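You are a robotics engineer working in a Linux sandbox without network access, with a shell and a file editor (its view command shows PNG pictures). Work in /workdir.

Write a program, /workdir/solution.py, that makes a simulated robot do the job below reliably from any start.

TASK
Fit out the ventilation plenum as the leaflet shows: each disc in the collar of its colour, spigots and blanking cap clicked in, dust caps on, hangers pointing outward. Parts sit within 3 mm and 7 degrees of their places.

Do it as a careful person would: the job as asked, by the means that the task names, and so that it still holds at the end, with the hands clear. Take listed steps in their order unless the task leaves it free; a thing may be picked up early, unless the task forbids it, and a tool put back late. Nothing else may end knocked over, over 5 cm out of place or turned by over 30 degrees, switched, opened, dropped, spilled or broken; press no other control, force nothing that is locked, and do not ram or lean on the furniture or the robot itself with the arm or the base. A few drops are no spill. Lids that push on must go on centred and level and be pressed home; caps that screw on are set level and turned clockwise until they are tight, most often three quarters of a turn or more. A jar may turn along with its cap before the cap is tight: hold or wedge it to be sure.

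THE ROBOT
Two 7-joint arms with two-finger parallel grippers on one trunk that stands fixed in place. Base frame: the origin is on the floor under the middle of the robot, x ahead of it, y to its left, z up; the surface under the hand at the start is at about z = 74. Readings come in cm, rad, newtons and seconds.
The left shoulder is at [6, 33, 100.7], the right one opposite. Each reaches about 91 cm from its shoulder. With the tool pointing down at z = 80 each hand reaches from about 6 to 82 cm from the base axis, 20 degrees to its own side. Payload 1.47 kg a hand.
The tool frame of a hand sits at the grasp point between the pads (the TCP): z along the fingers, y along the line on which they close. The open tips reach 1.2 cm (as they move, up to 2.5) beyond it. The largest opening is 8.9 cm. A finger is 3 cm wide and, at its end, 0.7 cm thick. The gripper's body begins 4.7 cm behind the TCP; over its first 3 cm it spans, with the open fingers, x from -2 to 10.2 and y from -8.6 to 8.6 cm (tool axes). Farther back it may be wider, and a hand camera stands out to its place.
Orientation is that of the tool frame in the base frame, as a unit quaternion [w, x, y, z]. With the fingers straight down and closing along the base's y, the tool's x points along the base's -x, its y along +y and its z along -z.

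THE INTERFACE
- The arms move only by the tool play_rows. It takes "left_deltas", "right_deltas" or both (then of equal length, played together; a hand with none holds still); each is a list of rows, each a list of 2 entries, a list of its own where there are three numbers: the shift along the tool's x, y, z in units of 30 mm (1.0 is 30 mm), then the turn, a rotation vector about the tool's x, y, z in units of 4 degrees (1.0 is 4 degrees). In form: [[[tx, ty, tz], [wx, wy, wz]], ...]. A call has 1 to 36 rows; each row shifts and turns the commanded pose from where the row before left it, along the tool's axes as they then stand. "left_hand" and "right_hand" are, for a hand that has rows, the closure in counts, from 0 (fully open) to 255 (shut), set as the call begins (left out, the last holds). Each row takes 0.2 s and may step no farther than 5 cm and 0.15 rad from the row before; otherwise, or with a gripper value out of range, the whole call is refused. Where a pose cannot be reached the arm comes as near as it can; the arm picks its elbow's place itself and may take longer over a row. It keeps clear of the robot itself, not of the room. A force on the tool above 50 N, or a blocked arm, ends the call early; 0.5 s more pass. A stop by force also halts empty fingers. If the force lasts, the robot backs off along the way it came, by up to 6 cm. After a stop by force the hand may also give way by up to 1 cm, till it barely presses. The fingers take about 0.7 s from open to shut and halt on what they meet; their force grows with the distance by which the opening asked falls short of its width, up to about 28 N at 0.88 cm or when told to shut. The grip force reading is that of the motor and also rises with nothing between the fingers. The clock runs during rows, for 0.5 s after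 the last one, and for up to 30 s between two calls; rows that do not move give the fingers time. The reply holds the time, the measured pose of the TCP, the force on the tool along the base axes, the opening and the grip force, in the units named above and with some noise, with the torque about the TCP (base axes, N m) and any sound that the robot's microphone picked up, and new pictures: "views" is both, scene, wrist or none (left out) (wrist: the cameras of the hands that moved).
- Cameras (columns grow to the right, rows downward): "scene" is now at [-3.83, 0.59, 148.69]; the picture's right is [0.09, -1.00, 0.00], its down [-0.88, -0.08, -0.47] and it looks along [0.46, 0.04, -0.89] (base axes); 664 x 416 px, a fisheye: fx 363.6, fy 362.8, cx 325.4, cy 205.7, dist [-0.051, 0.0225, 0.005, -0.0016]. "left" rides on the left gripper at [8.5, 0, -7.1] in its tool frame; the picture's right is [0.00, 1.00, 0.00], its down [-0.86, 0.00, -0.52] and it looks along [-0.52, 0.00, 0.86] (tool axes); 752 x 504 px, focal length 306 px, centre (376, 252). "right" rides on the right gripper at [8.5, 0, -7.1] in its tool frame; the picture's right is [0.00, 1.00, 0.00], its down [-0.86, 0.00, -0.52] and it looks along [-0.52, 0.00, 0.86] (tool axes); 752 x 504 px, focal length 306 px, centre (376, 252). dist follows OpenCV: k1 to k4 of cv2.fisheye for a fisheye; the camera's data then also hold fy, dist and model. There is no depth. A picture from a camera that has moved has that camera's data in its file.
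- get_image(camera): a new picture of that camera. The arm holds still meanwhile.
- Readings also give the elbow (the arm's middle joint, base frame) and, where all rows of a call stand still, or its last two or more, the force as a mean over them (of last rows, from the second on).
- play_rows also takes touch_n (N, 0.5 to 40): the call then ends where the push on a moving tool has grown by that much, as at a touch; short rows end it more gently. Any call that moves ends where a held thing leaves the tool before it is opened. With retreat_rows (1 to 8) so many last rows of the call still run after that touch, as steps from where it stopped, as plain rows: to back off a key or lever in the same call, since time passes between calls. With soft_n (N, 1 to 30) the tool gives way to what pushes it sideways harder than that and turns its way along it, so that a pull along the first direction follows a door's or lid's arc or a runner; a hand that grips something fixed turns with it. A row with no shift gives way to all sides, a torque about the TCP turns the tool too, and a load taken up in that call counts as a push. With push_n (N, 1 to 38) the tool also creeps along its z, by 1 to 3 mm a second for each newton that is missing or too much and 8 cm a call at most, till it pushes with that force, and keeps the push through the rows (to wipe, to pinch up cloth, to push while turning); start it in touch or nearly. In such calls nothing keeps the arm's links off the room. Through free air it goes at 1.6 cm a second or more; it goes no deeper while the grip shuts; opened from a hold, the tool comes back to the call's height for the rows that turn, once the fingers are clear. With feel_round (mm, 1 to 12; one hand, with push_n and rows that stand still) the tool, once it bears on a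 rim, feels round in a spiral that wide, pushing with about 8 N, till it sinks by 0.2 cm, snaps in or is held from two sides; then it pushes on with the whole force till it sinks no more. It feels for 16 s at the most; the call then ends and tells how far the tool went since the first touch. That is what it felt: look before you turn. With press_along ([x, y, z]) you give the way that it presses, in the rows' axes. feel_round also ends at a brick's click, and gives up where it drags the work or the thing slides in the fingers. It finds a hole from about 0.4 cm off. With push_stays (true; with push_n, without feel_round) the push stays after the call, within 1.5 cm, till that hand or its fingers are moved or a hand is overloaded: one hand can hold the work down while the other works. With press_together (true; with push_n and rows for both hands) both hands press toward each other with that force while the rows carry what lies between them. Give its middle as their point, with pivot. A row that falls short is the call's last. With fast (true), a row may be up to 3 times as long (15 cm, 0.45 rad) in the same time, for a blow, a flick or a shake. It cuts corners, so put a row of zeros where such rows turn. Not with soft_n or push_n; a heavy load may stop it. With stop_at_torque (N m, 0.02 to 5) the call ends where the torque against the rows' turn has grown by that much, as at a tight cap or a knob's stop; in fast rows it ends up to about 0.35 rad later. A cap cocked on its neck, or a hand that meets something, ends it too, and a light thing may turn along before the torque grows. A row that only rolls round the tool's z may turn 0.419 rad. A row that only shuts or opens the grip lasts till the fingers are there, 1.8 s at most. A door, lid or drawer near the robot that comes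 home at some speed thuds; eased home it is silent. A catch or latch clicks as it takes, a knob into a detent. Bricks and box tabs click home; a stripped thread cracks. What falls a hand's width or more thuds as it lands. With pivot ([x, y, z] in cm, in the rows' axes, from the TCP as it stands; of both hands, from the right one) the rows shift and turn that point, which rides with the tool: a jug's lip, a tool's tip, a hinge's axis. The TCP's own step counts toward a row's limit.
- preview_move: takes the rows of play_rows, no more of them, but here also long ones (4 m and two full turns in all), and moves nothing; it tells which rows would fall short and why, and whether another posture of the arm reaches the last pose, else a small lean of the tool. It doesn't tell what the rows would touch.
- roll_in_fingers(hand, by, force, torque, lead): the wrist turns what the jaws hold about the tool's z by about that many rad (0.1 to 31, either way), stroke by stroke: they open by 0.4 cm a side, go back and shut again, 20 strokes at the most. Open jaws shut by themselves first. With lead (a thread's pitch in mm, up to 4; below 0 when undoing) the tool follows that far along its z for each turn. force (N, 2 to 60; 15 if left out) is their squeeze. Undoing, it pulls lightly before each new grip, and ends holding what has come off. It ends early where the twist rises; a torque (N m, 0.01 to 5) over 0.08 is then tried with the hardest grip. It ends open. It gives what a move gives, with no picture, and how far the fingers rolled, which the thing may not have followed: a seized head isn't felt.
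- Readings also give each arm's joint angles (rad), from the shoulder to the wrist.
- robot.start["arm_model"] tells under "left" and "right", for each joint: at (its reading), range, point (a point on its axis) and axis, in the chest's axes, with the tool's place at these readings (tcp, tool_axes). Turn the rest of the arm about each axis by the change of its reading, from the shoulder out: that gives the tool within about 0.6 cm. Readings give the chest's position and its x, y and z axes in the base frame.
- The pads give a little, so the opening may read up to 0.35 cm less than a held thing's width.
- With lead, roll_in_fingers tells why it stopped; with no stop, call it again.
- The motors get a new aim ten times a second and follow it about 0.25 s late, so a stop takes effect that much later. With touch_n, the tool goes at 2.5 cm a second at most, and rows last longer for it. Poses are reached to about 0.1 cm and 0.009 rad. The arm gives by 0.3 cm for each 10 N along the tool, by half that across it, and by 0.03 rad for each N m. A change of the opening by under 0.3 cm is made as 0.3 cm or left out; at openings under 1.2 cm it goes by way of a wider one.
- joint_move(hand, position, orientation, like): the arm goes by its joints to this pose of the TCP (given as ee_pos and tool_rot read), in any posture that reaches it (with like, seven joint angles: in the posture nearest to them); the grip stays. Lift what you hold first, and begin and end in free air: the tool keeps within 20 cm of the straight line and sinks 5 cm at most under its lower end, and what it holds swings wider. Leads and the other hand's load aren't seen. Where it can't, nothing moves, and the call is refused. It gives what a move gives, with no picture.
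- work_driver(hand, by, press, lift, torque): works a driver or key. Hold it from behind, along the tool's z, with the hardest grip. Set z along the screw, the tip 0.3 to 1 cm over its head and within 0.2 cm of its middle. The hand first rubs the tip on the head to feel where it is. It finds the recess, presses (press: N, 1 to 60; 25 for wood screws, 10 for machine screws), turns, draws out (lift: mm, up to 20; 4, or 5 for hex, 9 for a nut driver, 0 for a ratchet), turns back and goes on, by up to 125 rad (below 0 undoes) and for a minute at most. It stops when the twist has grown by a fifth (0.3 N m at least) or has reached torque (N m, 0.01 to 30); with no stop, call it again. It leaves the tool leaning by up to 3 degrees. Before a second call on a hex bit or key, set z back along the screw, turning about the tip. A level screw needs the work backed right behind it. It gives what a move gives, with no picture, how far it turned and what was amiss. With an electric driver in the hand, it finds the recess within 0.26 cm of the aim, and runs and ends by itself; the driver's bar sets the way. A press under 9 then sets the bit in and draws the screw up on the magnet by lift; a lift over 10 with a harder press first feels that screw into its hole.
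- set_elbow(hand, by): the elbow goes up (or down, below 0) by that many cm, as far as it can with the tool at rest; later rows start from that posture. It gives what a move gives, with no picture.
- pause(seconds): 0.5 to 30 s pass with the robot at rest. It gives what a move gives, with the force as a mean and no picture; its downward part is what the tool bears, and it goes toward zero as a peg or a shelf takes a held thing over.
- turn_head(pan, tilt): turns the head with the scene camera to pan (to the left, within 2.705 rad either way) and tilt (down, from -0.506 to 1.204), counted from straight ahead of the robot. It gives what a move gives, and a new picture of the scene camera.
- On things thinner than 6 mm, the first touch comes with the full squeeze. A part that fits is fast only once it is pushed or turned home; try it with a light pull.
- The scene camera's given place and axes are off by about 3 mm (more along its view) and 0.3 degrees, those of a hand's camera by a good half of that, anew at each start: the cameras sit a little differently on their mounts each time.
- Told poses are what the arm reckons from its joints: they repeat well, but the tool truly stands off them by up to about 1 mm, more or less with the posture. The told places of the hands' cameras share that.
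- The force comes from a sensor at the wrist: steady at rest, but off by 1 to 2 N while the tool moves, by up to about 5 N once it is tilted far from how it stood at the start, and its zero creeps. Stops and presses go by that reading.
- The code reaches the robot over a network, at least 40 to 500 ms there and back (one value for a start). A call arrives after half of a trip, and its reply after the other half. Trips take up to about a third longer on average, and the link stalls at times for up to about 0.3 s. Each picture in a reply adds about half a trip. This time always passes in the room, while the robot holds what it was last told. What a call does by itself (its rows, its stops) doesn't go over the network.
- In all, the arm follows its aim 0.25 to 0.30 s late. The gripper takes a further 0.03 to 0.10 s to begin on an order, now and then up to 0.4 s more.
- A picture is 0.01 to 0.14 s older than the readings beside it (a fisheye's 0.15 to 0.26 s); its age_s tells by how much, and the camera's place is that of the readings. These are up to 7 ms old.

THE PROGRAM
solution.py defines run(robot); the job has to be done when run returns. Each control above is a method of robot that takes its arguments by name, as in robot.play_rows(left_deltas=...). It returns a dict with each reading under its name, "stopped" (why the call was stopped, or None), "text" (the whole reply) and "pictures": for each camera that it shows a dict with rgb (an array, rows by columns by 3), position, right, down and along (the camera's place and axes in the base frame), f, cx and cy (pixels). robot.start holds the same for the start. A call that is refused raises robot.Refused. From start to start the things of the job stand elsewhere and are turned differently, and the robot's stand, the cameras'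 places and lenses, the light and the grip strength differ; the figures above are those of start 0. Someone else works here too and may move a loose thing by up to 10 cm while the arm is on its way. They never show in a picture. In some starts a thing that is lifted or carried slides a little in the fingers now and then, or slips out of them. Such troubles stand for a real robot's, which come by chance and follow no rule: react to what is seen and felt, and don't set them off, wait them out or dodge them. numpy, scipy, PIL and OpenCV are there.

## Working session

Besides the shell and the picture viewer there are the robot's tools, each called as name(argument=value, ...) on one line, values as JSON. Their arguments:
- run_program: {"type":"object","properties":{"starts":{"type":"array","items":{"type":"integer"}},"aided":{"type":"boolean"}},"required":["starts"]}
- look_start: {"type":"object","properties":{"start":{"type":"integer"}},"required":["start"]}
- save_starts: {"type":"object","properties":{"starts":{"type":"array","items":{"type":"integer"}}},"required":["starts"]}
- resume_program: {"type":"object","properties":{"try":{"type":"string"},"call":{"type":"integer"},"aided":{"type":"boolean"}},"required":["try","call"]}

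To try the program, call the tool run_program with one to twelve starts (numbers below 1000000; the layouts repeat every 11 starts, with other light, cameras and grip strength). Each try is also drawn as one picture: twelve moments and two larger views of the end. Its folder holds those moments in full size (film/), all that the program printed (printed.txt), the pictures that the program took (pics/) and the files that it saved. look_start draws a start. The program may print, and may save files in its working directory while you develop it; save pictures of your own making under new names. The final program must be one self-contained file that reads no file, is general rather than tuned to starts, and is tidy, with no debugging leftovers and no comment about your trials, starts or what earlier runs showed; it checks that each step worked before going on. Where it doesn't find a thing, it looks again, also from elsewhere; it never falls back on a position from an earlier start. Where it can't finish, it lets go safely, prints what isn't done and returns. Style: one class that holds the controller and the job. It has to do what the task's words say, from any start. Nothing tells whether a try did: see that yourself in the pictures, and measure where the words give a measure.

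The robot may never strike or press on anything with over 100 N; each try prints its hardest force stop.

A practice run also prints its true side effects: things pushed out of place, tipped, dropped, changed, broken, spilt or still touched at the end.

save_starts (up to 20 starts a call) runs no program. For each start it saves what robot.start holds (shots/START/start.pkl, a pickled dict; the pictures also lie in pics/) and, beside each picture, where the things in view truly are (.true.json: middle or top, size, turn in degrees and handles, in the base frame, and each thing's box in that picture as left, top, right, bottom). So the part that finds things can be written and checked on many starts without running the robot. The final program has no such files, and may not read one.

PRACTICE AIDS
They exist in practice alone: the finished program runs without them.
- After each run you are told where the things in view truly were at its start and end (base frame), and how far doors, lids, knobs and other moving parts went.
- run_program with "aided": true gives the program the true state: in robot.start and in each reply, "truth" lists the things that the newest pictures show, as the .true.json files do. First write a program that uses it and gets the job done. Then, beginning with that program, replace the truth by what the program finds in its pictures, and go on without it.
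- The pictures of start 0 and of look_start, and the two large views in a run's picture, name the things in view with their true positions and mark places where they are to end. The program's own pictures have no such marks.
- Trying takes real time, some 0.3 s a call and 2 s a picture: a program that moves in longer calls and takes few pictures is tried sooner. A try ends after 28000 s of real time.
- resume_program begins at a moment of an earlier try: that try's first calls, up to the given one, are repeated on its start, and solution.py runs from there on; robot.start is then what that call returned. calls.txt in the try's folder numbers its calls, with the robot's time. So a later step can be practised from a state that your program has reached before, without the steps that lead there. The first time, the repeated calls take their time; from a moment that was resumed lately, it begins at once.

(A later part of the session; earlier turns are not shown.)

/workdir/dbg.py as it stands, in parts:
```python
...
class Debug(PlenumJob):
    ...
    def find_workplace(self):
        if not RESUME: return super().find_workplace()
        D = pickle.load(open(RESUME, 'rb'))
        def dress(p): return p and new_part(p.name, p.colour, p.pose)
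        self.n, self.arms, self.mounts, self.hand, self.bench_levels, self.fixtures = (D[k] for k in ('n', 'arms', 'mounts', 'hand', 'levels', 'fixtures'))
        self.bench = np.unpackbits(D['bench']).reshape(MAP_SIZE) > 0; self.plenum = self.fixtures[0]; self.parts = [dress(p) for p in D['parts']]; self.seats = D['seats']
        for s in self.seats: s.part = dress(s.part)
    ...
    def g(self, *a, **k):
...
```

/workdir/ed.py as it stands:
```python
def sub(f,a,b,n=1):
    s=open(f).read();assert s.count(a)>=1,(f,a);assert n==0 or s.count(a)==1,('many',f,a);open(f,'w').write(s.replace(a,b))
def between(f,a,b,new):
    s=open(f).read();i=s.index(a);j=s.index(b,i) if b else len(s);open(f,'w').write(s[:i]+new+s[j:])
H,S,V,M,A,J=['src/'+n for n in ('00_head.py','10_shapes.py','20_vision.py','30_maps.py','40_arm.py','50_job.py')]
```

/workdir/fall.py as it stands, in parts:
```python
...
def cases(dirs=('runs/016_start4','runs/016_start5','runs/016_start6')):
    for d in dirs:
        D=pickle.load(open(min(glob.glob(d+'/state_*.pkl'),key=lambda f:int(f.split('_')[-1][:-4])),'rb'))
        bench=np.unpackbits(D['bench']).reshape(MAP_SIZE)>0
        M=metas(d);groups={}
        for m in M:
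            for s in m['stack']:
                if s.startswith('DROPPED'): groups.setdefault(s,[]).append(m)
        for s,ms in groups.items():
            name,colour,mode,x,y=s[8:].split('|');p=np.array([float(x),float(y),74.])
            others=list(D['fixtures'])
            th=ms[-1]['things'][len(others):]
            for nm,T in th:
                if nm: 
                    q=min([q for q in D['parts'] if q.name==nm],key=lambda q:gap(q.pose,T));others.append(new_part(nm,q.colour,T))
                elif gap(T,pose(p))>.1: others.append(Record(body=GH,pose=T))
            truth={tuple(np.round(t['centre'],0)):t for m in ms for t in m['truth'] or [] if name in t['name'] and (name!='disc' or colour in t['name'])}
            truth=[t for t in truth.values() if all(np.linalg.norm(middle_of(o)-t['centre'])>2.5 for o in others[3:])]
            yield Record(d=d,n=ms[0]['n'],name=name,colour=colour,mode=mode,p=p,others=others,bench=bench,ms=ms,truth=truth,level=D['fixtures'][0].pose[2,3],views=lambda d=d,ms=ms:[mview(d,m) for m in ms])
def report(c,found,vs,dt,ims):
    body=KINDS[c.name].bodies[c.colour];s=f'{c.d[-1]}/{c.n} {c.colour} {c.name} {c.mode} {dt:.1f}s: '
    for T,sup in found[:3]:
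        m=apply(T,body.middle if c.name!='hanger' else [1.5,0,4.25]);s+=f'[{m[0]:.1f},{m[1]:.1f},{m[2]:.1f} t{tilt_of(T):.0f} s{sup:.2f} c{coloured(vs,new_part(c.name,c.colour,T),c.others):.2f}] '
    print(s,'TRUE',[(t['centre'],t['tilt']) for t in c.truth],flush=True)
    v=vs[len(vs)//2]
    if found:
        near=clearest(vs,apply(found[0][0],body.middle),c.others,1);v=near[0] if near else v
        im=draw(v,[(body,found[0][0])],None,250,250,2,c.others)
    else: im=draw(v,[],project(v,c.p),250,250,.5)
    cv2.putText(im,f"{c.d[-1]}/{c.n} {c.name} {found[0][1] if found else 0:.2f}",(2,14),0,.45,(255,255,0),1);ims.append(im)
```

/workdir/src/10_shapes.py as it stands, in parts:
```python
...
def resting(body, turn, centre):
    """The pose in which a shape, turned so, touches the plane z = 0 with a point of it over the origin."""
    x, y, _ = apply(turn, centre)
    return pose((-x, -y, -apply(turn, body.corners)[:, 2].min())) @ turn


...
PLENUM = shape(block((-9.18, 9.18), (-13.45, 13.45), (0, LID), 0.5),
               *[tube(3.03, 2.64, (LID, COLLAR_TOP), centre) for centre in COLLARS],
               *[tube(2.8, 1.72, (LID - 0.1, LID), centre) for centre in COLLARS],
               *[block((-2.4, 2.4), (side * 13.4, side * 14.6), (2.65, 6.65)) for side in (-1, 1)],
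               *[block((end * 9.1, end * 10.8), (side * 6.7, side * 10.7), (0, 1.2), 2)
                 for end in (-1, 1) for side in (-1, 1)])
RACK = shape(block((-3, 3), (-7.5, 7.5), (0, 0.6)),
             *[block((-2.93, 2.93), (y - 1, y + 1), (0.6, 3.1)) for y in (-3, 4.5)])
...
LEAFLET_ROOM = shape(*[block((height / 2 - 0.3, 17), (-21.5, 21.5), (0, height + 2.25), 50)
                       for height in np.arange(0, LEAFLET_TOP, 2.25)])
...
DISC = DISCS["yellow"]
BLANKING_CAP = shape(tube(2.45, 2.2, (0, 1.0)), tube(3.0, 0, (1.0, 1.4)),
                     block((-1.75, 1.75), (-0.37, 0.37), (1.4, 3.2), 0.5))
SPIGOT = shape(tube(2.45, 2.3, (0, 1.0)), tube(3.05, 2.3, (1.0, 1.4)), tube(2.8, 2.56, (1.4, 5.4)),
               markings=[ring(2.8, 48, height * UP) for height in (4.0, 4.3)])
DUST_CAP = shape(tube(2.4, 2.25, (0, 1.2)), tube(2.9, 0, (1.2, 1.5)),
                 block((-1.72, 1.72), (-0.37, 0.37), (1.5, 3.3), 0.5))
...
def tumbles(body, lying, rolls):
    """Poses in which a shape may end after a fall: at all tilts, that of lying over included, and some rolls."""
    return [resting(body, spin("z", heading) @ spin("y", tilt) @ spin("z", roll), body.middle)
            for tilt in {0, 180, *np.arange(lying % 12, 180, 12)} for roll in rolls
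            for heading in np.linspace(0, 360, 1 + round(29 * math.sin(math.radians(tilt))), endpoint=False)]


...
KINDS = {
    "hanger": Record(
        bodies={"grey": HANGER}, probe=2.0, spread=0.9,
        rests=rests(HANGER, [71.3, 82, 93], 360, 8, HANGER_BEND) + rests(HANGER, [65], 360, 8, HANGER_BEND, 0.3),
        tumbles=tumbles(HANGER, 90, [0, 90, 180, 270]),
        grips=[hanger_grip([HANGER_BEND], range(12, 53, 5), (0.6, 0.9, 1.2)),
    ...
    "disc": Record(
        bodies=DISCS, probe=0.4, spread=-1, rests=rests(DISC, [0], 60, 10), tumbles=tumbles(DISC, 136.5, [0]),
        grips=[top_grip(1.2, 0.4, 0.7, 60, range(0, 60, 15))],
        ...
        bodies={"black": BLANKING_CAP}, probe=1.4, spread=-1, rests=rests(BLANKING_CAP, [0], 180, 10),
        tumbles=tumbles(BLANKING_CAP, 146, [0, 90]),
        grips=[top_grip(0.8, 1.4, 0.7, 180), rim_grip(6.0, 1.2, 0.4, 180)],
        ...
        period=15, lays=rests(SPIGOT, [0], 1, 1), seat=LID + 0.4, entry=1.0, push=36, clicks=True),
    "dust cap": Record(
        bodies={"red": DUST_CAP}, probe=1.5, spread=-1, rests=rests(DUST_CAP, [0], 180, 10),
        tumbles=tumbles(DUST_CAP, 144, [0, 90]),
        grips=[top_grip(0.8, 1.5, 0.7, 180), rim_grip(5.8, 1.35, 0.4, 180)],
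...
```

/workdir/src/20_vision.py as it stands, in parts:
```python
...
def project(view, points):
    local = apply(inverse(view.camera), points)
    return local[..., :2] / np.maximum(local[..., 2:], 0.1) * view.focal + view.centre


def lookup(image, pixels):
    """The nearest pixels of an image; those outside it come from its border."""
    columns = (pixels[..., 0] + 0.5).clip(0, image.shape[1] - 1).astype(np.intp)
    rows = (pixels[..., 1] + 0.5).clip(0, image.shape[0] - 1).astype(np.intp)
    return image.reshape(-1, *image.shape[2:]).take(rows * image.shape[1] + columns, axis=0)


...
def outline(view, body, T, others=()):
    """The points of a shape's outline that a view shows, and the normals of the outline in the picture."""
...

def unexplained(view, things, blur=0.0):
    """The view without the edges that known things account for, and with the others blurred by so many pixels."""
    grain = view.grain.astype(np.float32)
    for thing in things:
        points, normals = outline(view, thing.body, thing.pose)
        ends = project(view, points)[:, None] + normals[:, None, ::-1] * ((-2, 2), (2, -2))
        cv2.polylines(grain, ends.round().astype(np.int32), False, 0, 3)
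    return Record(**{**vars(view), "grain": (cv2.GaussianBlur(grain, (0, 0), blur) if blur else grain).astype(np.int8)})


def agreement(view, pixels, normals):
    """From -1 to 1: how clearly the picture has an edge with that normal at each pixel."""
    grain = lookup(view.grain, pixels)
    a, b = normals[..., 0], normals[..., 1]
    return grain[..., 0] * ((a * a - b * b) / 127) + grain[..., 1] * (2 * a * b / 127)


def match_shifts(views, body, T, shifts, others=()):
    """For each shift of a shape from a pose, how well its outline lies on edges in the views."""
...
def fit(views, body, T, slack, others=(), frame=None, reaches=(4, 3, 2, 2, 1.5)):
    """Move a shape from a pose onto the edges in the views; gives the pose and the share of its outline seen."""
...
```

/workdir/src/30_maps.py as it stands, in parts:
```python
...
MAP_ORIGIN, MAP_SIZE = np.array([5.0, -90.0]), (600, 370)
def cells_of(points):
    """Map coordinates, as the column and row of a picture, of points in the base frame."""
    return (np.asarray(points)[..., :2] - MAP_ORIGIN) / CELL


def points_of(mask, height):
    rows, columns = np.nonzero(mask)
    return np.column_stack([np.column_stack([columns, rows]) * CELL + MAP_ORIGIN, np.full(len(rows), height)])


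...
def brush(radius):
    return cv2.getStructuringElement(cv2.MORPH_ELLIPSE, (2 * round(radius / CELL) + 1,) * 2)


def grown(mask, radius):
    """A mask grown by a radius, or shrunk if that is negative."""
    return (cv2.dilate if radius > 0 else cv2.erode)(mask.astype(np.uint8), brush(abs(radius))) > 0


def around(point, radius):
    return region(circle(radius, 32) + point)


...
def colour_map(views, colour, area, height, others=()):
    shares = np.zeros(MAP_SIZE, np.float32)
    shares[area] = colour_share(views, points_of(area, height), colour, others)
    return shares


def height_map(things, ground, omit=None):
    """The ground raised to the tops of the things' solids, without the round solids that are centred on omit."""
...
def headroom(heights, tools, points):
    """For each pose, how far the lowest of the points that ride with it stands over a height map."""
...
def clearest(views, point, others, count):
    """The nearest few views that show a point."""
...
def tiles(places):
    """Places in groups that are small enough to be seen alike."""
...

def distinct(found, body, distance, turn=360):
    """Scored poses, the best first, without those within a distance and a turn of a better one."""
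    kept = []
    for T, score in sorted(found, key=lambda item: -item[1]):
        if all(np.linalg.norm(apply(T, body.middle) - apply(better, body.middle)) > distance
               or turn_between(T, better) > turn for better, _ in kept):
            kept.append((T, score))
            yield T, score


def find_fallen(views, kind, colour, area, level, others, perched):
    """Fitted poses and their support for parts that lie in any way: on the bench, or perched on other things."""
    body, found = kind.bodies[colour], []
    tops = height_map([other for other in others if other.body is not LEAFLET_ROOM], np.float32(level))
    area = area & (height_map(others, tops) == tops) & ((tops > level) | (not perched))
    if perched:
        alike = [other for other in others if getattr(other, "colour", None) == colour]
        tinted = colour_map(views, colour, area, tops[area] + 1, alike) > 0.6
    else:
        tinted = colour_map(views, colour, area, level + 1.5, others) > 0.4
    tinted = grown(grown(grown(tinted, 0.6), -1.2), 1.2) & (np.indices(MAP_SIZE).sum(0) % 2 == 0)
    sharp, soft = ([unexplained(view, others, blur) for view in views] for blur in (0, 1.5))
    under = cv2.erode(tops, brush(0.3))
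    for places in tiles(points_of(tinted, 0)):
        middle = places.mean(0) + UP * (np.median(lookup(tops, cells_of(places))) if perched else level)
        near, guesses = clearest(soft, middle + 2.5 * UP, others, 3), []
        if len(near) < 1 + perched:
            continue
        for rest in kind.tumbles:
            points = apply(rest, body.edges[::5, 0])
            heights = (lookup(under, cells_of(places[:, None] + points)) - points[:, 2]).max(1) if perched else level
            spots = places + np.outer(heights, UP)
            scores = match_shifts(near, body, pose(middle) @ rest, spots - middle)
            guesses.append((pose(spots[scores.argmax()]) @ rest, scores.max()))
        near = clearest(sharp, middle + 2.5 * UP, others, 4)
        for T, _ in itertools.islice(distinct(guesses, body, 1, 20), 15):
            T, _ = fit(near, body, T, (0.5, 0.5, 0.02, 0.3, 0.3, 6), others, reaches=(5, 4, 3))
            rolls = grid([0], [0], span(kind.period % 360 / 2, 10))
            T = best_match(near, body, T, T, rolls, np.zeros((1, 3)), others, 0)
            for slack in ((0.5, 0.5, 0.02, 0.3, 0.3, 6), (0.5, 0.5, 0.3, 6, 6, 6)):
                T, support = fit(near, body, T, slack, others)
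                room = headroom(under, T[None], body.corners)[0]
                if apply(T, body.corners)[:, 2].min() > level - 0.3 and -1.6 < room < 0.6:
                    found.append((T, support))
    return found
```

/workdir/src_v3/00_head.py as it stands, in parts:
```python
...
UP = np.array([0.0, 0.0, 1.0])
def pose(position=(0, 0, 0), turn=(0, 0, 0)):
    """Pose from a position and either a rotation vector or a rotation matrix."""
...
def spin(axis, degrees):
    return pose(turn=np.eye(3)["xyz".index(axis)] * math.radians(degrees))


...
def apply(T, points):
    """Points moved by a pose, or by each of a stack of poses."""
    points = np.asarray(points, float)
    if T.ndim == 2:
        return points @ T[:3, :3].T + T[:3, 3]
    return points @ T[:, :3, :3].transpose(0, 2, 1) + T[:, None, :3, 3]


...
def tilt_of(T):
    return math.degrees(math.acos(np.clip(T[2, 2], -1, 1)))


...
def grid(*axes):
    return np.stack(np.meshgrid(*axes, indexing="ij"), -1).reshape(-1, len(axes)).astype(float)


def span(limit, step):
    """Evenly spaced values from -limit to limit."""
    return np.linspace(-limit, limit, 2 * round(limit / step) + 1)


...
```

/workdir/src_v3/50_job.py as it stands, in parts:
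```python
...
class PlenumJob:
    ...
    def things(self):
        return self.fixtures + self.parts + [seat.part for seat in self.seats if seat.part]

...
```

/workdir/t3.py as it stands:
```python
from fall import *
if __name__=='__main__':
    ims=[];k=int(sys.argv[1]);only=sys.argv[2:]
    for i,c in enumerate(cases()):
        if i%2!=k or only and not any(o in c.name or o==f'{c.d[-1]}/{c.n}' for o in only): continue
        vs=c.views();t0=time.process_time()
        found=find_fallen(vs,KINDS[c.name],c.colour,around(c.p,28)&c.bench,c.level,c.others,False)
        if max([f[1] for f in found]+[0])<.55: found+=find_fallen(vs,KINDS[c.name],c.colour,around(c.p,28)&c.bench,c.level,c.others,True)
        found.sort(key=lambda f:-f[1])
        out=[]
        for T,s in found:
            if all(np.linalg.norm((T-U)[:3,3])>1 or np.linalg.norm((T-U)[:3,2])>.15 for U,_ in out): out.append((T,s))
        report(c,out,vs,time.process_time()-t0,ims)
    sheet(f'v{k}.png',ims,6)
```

```bash
cd /workdir && cat > t5.py <<'EOF'
from fall import *
def flat(body,tilt,roll,step=10): return [resting(body,spin('z',h)@spin('y',tilt)@spin('z',roll),body.middle) for h in range(0,360,step)]
ST={'disc':flat(DISC,136.5,0),'dust cap':flat(DUST_CAP,144,90),'spigot':flat(SPIGOT,94,0)}
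for c in cases():
    if f'{c.d[-1]}/{c.n}' not in sys.argv[1:]: continue
    vs=c.views();kind=KINDS[c.name];body=kind.bodies[c.colour]
    t=min(c.truth,key=lambda t:(t['tilt']==0)*50+np.linalg.norm(np.array(t['centre'])-c.p));m=np.r_[t['centre'][:2],c.level]
    near=clearest(vs,m+2*UP,c.others,4);sh=grid(span(.4,.2),span(.4,.2),[0])
    sc=np.array([match_shifts(near,body,pose(m)@r,sh) for r in ST[c.name]]);i,j=np.unravel_index(sc.argmax(),sc.shape)
    T,s=fit(near,body,pose(m+sh[j])@ST[c.name][i],(.5,.5,.3,4,4,5),c.others)
    area=around(c.p,28)&c.bench
    tinted=colour_map(vs,c.colour,area,c.level+1.5,c.others)>.4;tinted = grown(grown(grown(tinted, 0.6), -1.2), 1.2)
    print(c.d[-1],c.n,c.name,'sup',round(s,2),'in tint',lookup(tinted,cells_of(m)),'unexpl sup',round(fit([unexplained(v,c.others) for v in near],body,T,(.5,.5,.3,4,4,5),c.others)[1],2))
    for blur in (0,.8,1.5):
      soft=[unexplained(v,c.others,blur) for v in vs]
      for places in tiles(points_of(tinted& (np.indices(MAP_SIZE).sum(0) % 2 == 0),c.level)):
        if np.linalg.norm(places-m,axis=1).min()>.5: continue
        mid=places.mean(0);nr=clearest(soft,mid+2.5*UP,c.others,3);G=[]
        for rest in kind.tumbles:
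            s=match_shifts(nr,body,pose(mid)@rest,places-mid);G.append((pose(places[s.argmax()])@rest,s.max()))
        G=list(distinct(G,body,1,20));ok=[(k,round(g[1],2)) for k,g in enumerate(G) if g[0][:3,2]@T[:3,2]>.97 and np.linalg.norm(apply(g[0],body.middle)-apply(T,body.middle))<.7]
        print('  blur',blur,'tile',len(places),'off',np.round(np.linalg.norm(mid-m),1),'views',len(nr),'top',[(round(g[1],2),round(tilt_of(g[0]))) for g in G[:4]],'true rank',ok[:2])
EOF
export OMP_NUM_THREADS=1 OPENBLAS_NUM_THREADS=1; python t5.py 6/124 4/274 6/321 6/336 6/263 4/198 4/307
```

```text
4 198 spigot sup 0.66 in tint True unexpl sup 0.66
  blur 0 tile 317 off 1.1 views 3 top [(np.float64(0.55), 94), (np.float64(0.52), 82), (np.float64(0.48), 106), (np.float64(0.39), 34)] true rank [(1, np.float64(0.52))]
  blur 0.8 tile 317 off 1.1 views 3 top [(np.float64(0.52), 94), (np.float64(0.49), 82), (np.float64(0.46), 106), (np.float64(0.38), 34)] true rank [(1, np.float64(0.49))]
  blur 1.5 tile 317 off 1.1 views 3 top [(np.float64(0.47), 94), (np.float64(0.45), 82), (np.float64(0.44), 106), (np.float64(0.37), 34)] true rank [(1, np.float64(0.45))]
4 274 dust cap sup 0.6 in tint True unexpl sup 0.57
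  blur 0 tile 169 off 0.5 views 3 top [(np.float64(0.58), 156), (np.float64(0.58), 144), (np.float64(0.57), 168), (np.float64(0.57), 144)] true rank [(1, np.float64(0.58))]
  blur 0.8 tile 169 off 0.5 views 3 top [(np.float64(0.57), 168), (np.float64(0.56), 144), (np.float64(0.56), 168), (np.float64(0.56), 144)] true rank [(1, np.float64(0.56))]
  blur 1.5 tile 169 off 0.5 views 3 top [(np.float64(0.55), 168), (np.float64(0.54), 168), (np.float64(0.54), 144), (np.float64(0.54), 168)] true rank [(4, np.float64(0.54))]
4 307 dust cap sup 0.63 in tint True unexpl sup 0.61
  blur 0 tile 189 off 0.6 views 3 top [(np.float64(0.6), 144), (np.float64(0.52), 24), (np.float64(0.52), 24), (np.float64(0.52), 168)] true rank [(0, np.float64(0.6))]
  blur 0.8 tile 189 off 0.6 views 3 top [(np.float64(0.58), 144), (np.float64(0.51), 24), (np.float64(0.51), 24), (np.float64(0.5), 168)] true rank [(0, np.float64(0.58))]
  blur 1.5 tile 189 off 0.6 views 3 top [(np.float64(0.55), 144), (np.float64(0.49), 168), (np.float64(0.49), 168), (np.float64(0.48), 180)] true rank [(0, np.float64(0.55))]
6 124 disc sup 0.81 in tint False unexpl sup 0.82
6 263 dust cap sup 0.77 in tint True unexpl sup 0.71
  blur 0 tile 171 off 0.6 views 2 top [(np.float64(0.69), 156), (np.float64(0.68), 156), (np.float64(0.67), 156), (np.float64(0.67), 144)] true rank [(9, np.float64(0.64))]
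  blur 0.8 tile 171 off 0.6 views 2 top [(np.float64(0.68), 156), (np.float64(0.66), 156), (np.float64(0.65), 156), (np.float64(0.65), 144)] true rank [(10, np.float64(0.62))]
  blur 1.5 tile 171 off 0.6 views 2 top [(np.float64(0.66), 156), (np.float64(0.64), 156), (np.float64(0.64), 156), (np.float64(0.63), 144)] true rank [(11, np.float64(0.6))]
6 321 dust cap sup 0.36 in tint True unexpl sup 0.38
  blur 0 tile 198 off 0.3 views 3 top [(np.float64(0.69), 156), (np.float64(0.68), 156), (np.float64(0.67), 180), (np.float64(0.67), 180)] true rank [(0, np.float64(0.69)), (1, np.float64(0.68))]
  blur 0.8 tile 198 off 0.3 views 3 top [(np.float64(0.67), 156), (np.float64(0.67), 156), (np.float64(0.65), 180), (np.float64(0.65), 180)] true rank [(0, np.float64(0.67)), (1, np.float64(0.67))]
  blur 1.5 tile 198 off 0.3 views 3 top [(np.float64(0.65), 156), (np.float64(0.65), 156), (np.float64(0.63), 156), (np.float64(0.63), 180)] true rank [(0, np.float64(0.65)), (1, np.float64(0.65))]
6 336 dust cap sup 0.68 in tint True unexpl sup 0.67
  blur 0 tile 196 off 0.2 views 3 top [(np.float64(0.68), 144), (np.float64(0.64), 156), (np.float64(0.63), 168), (np.float64(0.63), 156)] true rank [(0, np.float64(0.68))]
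  blur 0.8 tile 196 off 0.2 views 3 top [(np.float64(0.66), 144), (np.float64(0.63), 156), (np.float64(0.62), 168), (np.float64(0.62), 156)] true rank [(0, np.float64(0.66))]
  blur 1.5 tile 196 off 0.2 views 3 top [(np.float64(0.63), 144), (np.float64(0.61), 156), (np.float64(0.61), 168), (np.float64(0.6), 156)] true rank [(0, np.float64(0.63))]
```

```bash
cd /workdir && python - <<'EOF'
from ed import *
sub(S,"tumbles(DISC, 136.5, [0])","tumbles(DISC, 136.5, [0, 20, 40])")
sub(S,"tumbles(BLANKING_CAP, 146, [0, 90])","tumbles(BLANKING_CAP, 146, [0, 45, 90, 135])")
sub(S,"tumbles(DUST_CAP, 144, [0, 90])","tumbles(DUST_CAP, 144, [0, 45, 90, 135])")
between(V,'def unexplained(','def agreement(','''def unexplained(view, things):
    """The view without the edges that known things account for."""
    grain = view.grain.copy()
    for thing in things:
        points, normals = outline(view, thing.body, thing.pose)
        ends = project(view, points)[:, None] + normals[:, None, ::-1] * ((-2, 2), (2, -2))
        cv2.polylines(grain, ends.round().astype(np.int32), False, 0, 3)
    return Record(**{**vars(view), "grain": grain})


''')
between(M,'def distinct(',None,'''def find_fallen(views, kind, colour, area, level, others, perched):
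    """Fitted poses and their support for parts that lie in any way: on the bench, or perched on other things."""
    body, found = kind.bodies[colour], []
    tops = height_map([other for other in others if other.body is not LEAFLET_ROOM], np.float32(level))
    area = area & (height_map(others, tops) == tops) & ((tops > level) | (not perched))
    if perched:
        alike = [other for other in others if getattr(other, "colour", None) == colour]
        tinted = colour_map(views, colour, area, tops[area] + 1, alike) > 0.6
    else:
        tinted = colour_map(views, colour, area, level + 1.5, others) > 0.4
    tinted = grown(grown(grown(tinted, 0.6), -1.2), 1.8) & (np.indices(MAP_SIZE).sum(0) % 2 == 0)
    views, under = [unexplained(view, others) for view in views], cv2.erode(tops, brush(0.3))
    for places in tiles(points_of(tinted, 0)):
        middle = places.mean(0) + UP * (np.median(lookup(tops, cells_of(places))) if perched else level)
        near, guesses = clearest(views, middle + 2.5 * UP, others, 3), []
        if len(near) < 1 + perched:
            continue
        for rest in kind.tumbles:
            points = apply(rest, body.edges[::5, 0])
            heights = (lookup(under, cells_of(places[:, None] + points)) - points[:, 2]).max(1) if perched else level
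            spots = places + np.outer(heights, UP)
            scores = match_shifts(near, body, pose(middle) @ rest, spots - middle)
            guesses.append((scores.max(), pose(spots[scores.argmax()]) @ rest))
        for _, T in sorted(guesses, key=lambda guess: -guess[0])[:30]:
            for slack in ((0.3, 0.3, 0.02, 0.3, 0.3, 6), (0.5, 0.5, 0.3, 6, 6, 6)):
                T, support = fit(near, body, T, slack, others, reaches=(3, 2, 2, 1.5))
                sunk = level - apply(T, body.corners)[:, 2].min()
                if sunk < 0.3 and -1.6 < headroom(under, T[None], body.corners)[0] < 0.6:
                    found.append((T, support))
    return found
''')
sub('fall.py',"others=list(D['fixtures'])","others=[Record(body=b,pose=f.pose) for b,f in zip((PLENUM,LEAFLET_ROOM,RACK),D['fixtures'])]")
sub('dbg.py',"self.plenum = self.fixtures[0];","self.fixtures = [Record(body=b, pose=f.pose) for b, f in zip((PLENUM, LEAFLET_ROOM, RACK), self.fixtures)]; self.plenum = self.fixtures[0];")
EOF
export OMP_NUM_THREADS=1 OPENBLAS_NUM_THREADS=1; (python t3.py 0 > o0.txt 2>&1 & python t3.py 1 > o1.txt 2>&1; wait); cat o0.txt o1.txt | sort -k3,3 -k2,2
```

```text
4/149 black blanking cap bench 8.4s: [65.2,24.5,75.6 t1 s0.58 c1.00] [65.1,24.5,76.0 t11 s0.54 c0.99] [65.1,24.6,76.2 t14 s0.45 c1.00]  TRUE [([65.2, 24.4, 75.6], 0)]
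5/181 black blanking cap plenum 9.3s: [51.0,26.6,75.6 t0 s0.69 c0.97] [51.0,26.7,76.1 t14 s0.48 c0.98] [51.0,26.5,76.1 t14 s0.45 c0.98]  TRUE [([50.9, 26.7, 75.6], 0)]
6/143 black blanking cap bench 11.0s: [56.0,27.1,75.7 t170 s0.66 c0.97] [56.0,27.0,75.7 t170 s0.65 c0.99] [56.0,27.0,75.6 t180 s0.64 c0.99]  TRUE [([56.0, 27.0, 75.6], 180)]
4/133 blue disc rack 5.2s: [47.1,-11.8,75.3 t134 s0.71 c0.95] [48.1,-12.7,76.5 t46 s0.61 c0.95] [47.1,-12.0,75.2 t137 s0.56 c0.95]  TRUE [([47.2, -11.9, 75.1], 136)]
5/146 blue disc bench 4.8s: [74.1,27.3,75.2 t135 s0.76 c0.96] [75.3,27.3,76.5 t45 s0.63 c0.93] [74.1,27.5,75.2 t136 s0.52 c0.96]  TRUE [([74.0, 27.5, 75.2], 137)]
6/107 blue disc plenum 10.9s: [54.3,4.6,83.7 t112 s0.27 c0.08] [54.5,-4.6,83.8 t112 s0.26 c0.12] [54.7,-4.7,83.7 t102 s0.24 c0.11]  TRUE [([57.1, 4.1, 80.7], 180)]
5/165 green disc bench 4.8s: [71.2,-31.1,75.1 t1 s0.81 c0.86] [71.1,-30.7,75.7 t17 s0.52 c0.86] [71.3,-30.8,75.7 t16 s0.51 c0.86]  TRUE [([71.2, -30.9, 75.1], 0)]
6/124 green disc plenum 1.9s: [47.0,-33.8,75.0 t136 s0.82 c0.95] [46.0,-33.1,76.3 t44 s0.70 c0.93] [46.9,-33.3,75.3 t148 s0.49 c0.96]  TRUE [([47.0, -33.6, 75.2], 137)]
4/80 orange disc bench 5.4s: [69.0,33.6,75.1 t1 s0.67 c1.00] [69.0,33.7,75.3 t8 s0.43 c1.00] [68.9,33.3,75.8 t17 s0.41 c1.00]  TRUE [([69.1, 33.6, 75.1], 0)]
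5/95 orange disc bench 5.0s: [45.7,-35.8,75.0 t0 s0.67 c0.99] [45.6,-36.1,75.8 t16 s0.38 c0.98] [45.8,-36.1,75.7 t17 s0.38 c1.00]  TRUE [([45.6, -35.7, 75.1], 0)]
6/61 orange disc plenum 5.7s: [69.6,11.6,75.1 t135 s0.61 c1.00] [69.5,12.9,76.4 t45 s0.55 c0.96] [69.4,11.9,75.3 t143 s0.36 c0.98]  TRUE [([69.6, 11.7, 75.2], 137)]
4/98 purple disc bench 0.1s:  TRUE [([89.0, 50.6, 75.2], 137)]
5/115 purple disc bench 4.7s: [72.2,36.9,75.1 t1 s0.77 c0.96] [72.1,36.9,75.3 t12 s0.53 c0.96] [72.1,37.2,75.7 t17 s0.46 c0.97]  TRUE [([72.2, 37.1, 75.1], 0)]
6/81 purple disc bench 5.1s: [74.1,38.8,75.1 t0 s0.72 c0.98] [74.0,38.5,75.8 t17 s0.43 c1.00] [74.2,39.1,75.8 t17 s0.41 c0.99]  TRUE [([74.1, 38.8, 75.1], 0)]
4/118 yellow disc plenum 6.0s: [47.5,1.3,84.0 t88 s0.30 c0.02] [41.0,1.3,83.7 t111 s0.26 c0.03] [43.7,0.7,84.0 t3 s0.26 c0.86]  TRUE [([43.7, 0.5, 82.6], 0)]
5/130 yellow disc plenum 11.2s: [51.5,5.5,83.5 t27 s0.61 c0.86] [51.7,5.5,83.6 t17 s0.48 c0.85] [51.7,5.3,83.6 t28 s0.42 c0.85]  TRUE [([51.5, 5.5, 83.6], 26)]
6/96 yellow disc rack 1.8s: [75.2,-14.9,75.1 t0 s0.74 c0.95] [74.5,-15.6,75.2 t172 s0.57 c0.95] [76.8,-12.9,76.1 t113 s0.55 c0.01]  TRUE [([75.2, -14.8, 75.1], 0)]
4/257 red dust cap rack 9.5s: [44.4,-16.2,75.8 t1 s0.66 c1.00] [44.5,-16.2,76.1 t12 s0.50 c1.00] [44.5,-16.3,76.1 t12 s0.49 c1.00]  TRUE [([37.6, -12.8, 75.6], 0), ([44.4, -16.2, 75.6], 0)]
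4/274 red dust cap rack 34.0s: [35.9,-10.8,76.8 t59 s0.34 c0.43] [38.3,-13.1,77.2 t14 s0.33 c0.98] [39.5,-13.2,77.9 t6 s0.32 c0.84]  TRUE [([43.3, -26.7, 75.6], 144), ([37.6, -12.8, 75.6], 0)]
4/290 red dust cap bench 7.9s: [77.0,-25.9,75.5 t0 s0.78 c1.00] [76.9,-25.9,75.9 t12 s0.58 c1.00] [77.0,-25.9,75.8 t10 s0.55 c1.00]  TRUE [([37.6, -12.8, 75.6], 0), ([77.0, -25.9, 75.6], 0)]
4/307 red dust cap rack 10.0s: [48.4,-22.6,75.6 t143 s0.60 c1.00] [48.7,-22.6,75.7 t154 s0.43 c0.97] [47.9,-22.6,76.4 t27 s0.39 c1.00]  TRUE [([37.6, -12.8, 75.6], 0), ([48.4, -22.6, 75.6], 144)]
5/274 red dust cap rack 0.1s:  TRUE [([98.3, -37.8, 75.6], 0)]
5/294 red dust cap bench 10.7s: [45.8,39.5,75.5 t141 s0.72 c1.00] [45.5,39.9,75.8 t157 s0.46 c0.94] [45.5,39.8,75.7 t166 s0.46 c0.96]  TRUE [([45.7, 39.6, 75.6], 144), ([98.3, -37.8, 75.6], 0)]
5/313 red dust cap bench 8.1s: [52.5,43.7,75.6 t180 s0.79 c0.87] [52.4,43.8,75.7 t168 s0.67 c0.86] [52.3,43.8,75.9 t168 s0.62 c0.90]  TRUE [([98.3, -37.8, 75.6], 0), ([52.3, 43.8, 75.6], 180)]
6/263 red dust cap rack 10.5s: [51.0,-18.2,78.0 t167 s0.51 c0.96] [50.9,-17.5,77.3 t151 s0.48 c0.98] [50.9,-18.2,77.7 t158 s0.45 c0.94]  TRUE [([50.4, -17.5, 75.7], 140)]
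6/280 red dust cap bench 7.9s: [74.1,-9.4,75.6 t2 s0.74 c1.00] [74.3,-9.4,75.8 t10 s0.54 c1.00] [74.1,-9.3,76.1 t12 s0.54 c1.00]  TRUE [([74.1, -9.4, 75.6], 0)]
6/300 red dust cap bench 7.2s: [52.3,47.5,75.8 t4 s0.80 c1.00] [52.3,47.4,75.8 t8 s0.77 c0.99] [52.3,47.5,75.9 t10 s0.68 c1.00]  TRUE [([52.2, 47.5, 75.6], 0)]
6/321 red dust cap bench 15.9s: [57.8,-37.4,76.1 t158 s0.45 c0.97] [57.9,-37.5,76.1 t153 s0.41 c0.96] [57.9,-37.4,75.9 t158 s0.41 c0.98]  TRUE [([58.0, -37.1, 75.6], 144)]
6/336 red dust cap rack 7.2s: [67.2,-31.6,75.6 t144 s0.64 c1.00] [67.7,-31.4,75.9 t168 s0.45 c0.96] [67.1,-31.5,75.6 t144 s0.44 c1.00]  TRUE [([67.2, -31.6, 75.6], 144)]
4/43 grey hanger plenum 96.0s: [26.0,12.9,78.3 t174 s0.43 c1.00] [27.9,2.4,78.6 t150 s0.40 c0.50] [25.4,15.1,75.8 t90 s0.40 c1.00]  TRUE [([50.9, 4.6, 83.8], 90)]
4/63 grey hanger bench 8.8s: [64.2,-50.1,75.4 t89 s0.57 c0.92] [64.4,-50.2,75.4 t89 s0.50 c0.86] [64.3,-49.5,76.0 t90 s0.42 c0.98]  TRUE [([64.5, -50.1, 75.5], 90)]
5/47 grey hanger bench 50.0s: [53.7,15.7,82.9 t93 s0.51 c0.79] [59.8,15.6,87.4 t160 s0.51 c0.42] [53.6,15.6,82.9 t89 s0.44 c0.69]  TRUE [([28.8, 31.3, 1.5], 90)]
5/77 grey hanger plenum 111.8s: [61.4,0.5,82.1 t77 s0.52 c0.99] [35.7,5.7,78.5 t174 s0.51 c0.74] [36.2,5.7,78.3 t172 s0.51 c0.82]  TRUE [([28.8, 31.3, 1.5], 90), ([61.3, 0.5, 82.3], 80)]
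6/45 grey hanger bench 27.5s: [50.9,17.0,85.8 t104 s0.46 c0.88] [52.2,15.4,87.1 t138 s0.45 c0.63] [73.4,21.9,77.9 t127 s0.36 c0.44]  TRUE [([89.8, 21.2, 75.8], 90)]
4/165 grey spigot plenum 63.0s: [51.8,10.3,86.8 t142 s0.21 c0.99] [52.1,10.5,86.8 t130 s0.20 c0.97] [51.8,10.2,86.7 t129 s0.20 c0.99]  TRUE []
4/182 grey spigot plenum 71.0s: [31.7,-8.2,76.9 t175 s0.40 c0.96] [31.9,-7.9,77.3 t167 s0.35 c0.94] [31.1,-8.2,77.6 t154 s0.35 c1.00]  TRUE []
4/198 grey spigot rack 13.0s: [41.9,-23.4,77.1 t93 s0.66 c1.00] [41.6,-23.2,77.0 t95 s0.49 c1.00] [42.3,-23.6,77.5 t103 s0.43 c0.99]  TRUE [([41.9, -23.4, 77.0], 94)]
4/213 grey spigot rack 13.1s: [68.1,5.5,77.0 t93 s0.69 c0.98] [68.2,5.1,77.4 t102 s0.48 c0.97] [68.0,5.9,76.9 t94 s0.48 c0.99]  TRUE [([68.2, 5.5, 77.0], 94)]
4/231 grey spigot bench 5.5s: [72.4,43.7,76.9 t7 s0.56 c0.84] [72.8,43.3,77.0 t9 s0.52 c0.79] [73.2,44.1,77.2 t21 s0.49 c0.76]  TRUE [([72.7, 43.6, 76.7], 0), ([68.2, 5.5, 77.0], 94)]
5/196 grey spigot plenum 84.6s: [75.2,21.1,82.1 t1 s0.33 c0.59] [75.2,21.0,82.5 t11 s0.30 c0.56] [74.8,21.2,82.5 t11 s0.29 c0.63]  TRUE [([71.3, 17.3, 77.5], 59)]
5/214 grey spigot bench 7.3s: [63.2,54.7,77.1 t93 s0.73 c1.00] [63.4,54.9,77.1 t93 s0.46 c1.00] [63.3,54.8,77.2 t86 s0.40 c1.00]  TRUE [([63.1, 54.9, 77.0], 94)]
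5/235 grey spigot bench 13.3s: [44.5,-28.1,76.8 t178 s0.65 c0.84] [44.2,-27.9,77.3 t167 s0.51 c0.88] [44.8,-27.9,77.1 t167 s0.47 c0.79]  TRUE [([63.1, 54.9, 77.0], 94)]
5/253 grey spigot bench 12.3s: [44.5,-28.1,76.7 t179 s0.66 c0.85] [60.0,-20.3,77.4 t23 s0.63 c0.69] [59.3,-20.1,77.2 t10 s0.48 c0.78]  TRUE [([63.1, 54.9, 77.0], 94)]
6/163 grey spigot bench 10.3s: [47.6,-42.2,76.7 t178 s0.62 c0.87] [47.2,-42.2,77.3 t165 s0.45 c0.94] [47.0,-42.1,77.7 t153 s0.44 c0.90]  TRUE [([72.4, 25.4, 76.7], 0)]
6/178 grey spigot plenum 20.5s: [69.5,0.4,77.1 t94 s0.67 c1.00] [69.7,0.8,77.4 t104 s0.42 c1.00] [69.2,-0.0,77.3 t82 s0.37 c0.99]  TRUE [([72.4, 25.4, 76.7], 0)]
6/206 grey spigot bench 18.9s: [31.8,59.2,77.8 t58 s0.27 c0.94] [32.2,59.5,77.6 t70 s0.26 c0.88] [31.3,29.2,77.2 t80 s0.23 c0.77]  TRUE [([-32.6, 23.3, 3.0], 94)]
6/221 grey spigot rack 15.9s: [69.6,0.6,76.9 t94 s0.68 c0.97] [47.6,-42.4,76.5 t178 s0.66 c0.84] [55.1,-21.7,76.9 t10 s0.59 c0.75]  TRUE [([63.0, 25.5, 76.7], 0), ([55.4, -21.7, 76.7], 0), ([-32.6, 23.3, 3.0], 94)]
6/246 grey spigot bench 36.6s: [55.8,15.4,85.8 t98 s0.33 c0.65] [33.1,61.8,77.8 t56 s0.28 c0.73] [48.5,16.9,84.9 t131 s0.26 c0.62]  TRUE [([78.2, 55.1, 76.7], 0), ([-32.6, 23.3, 3.0], 94)]
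```

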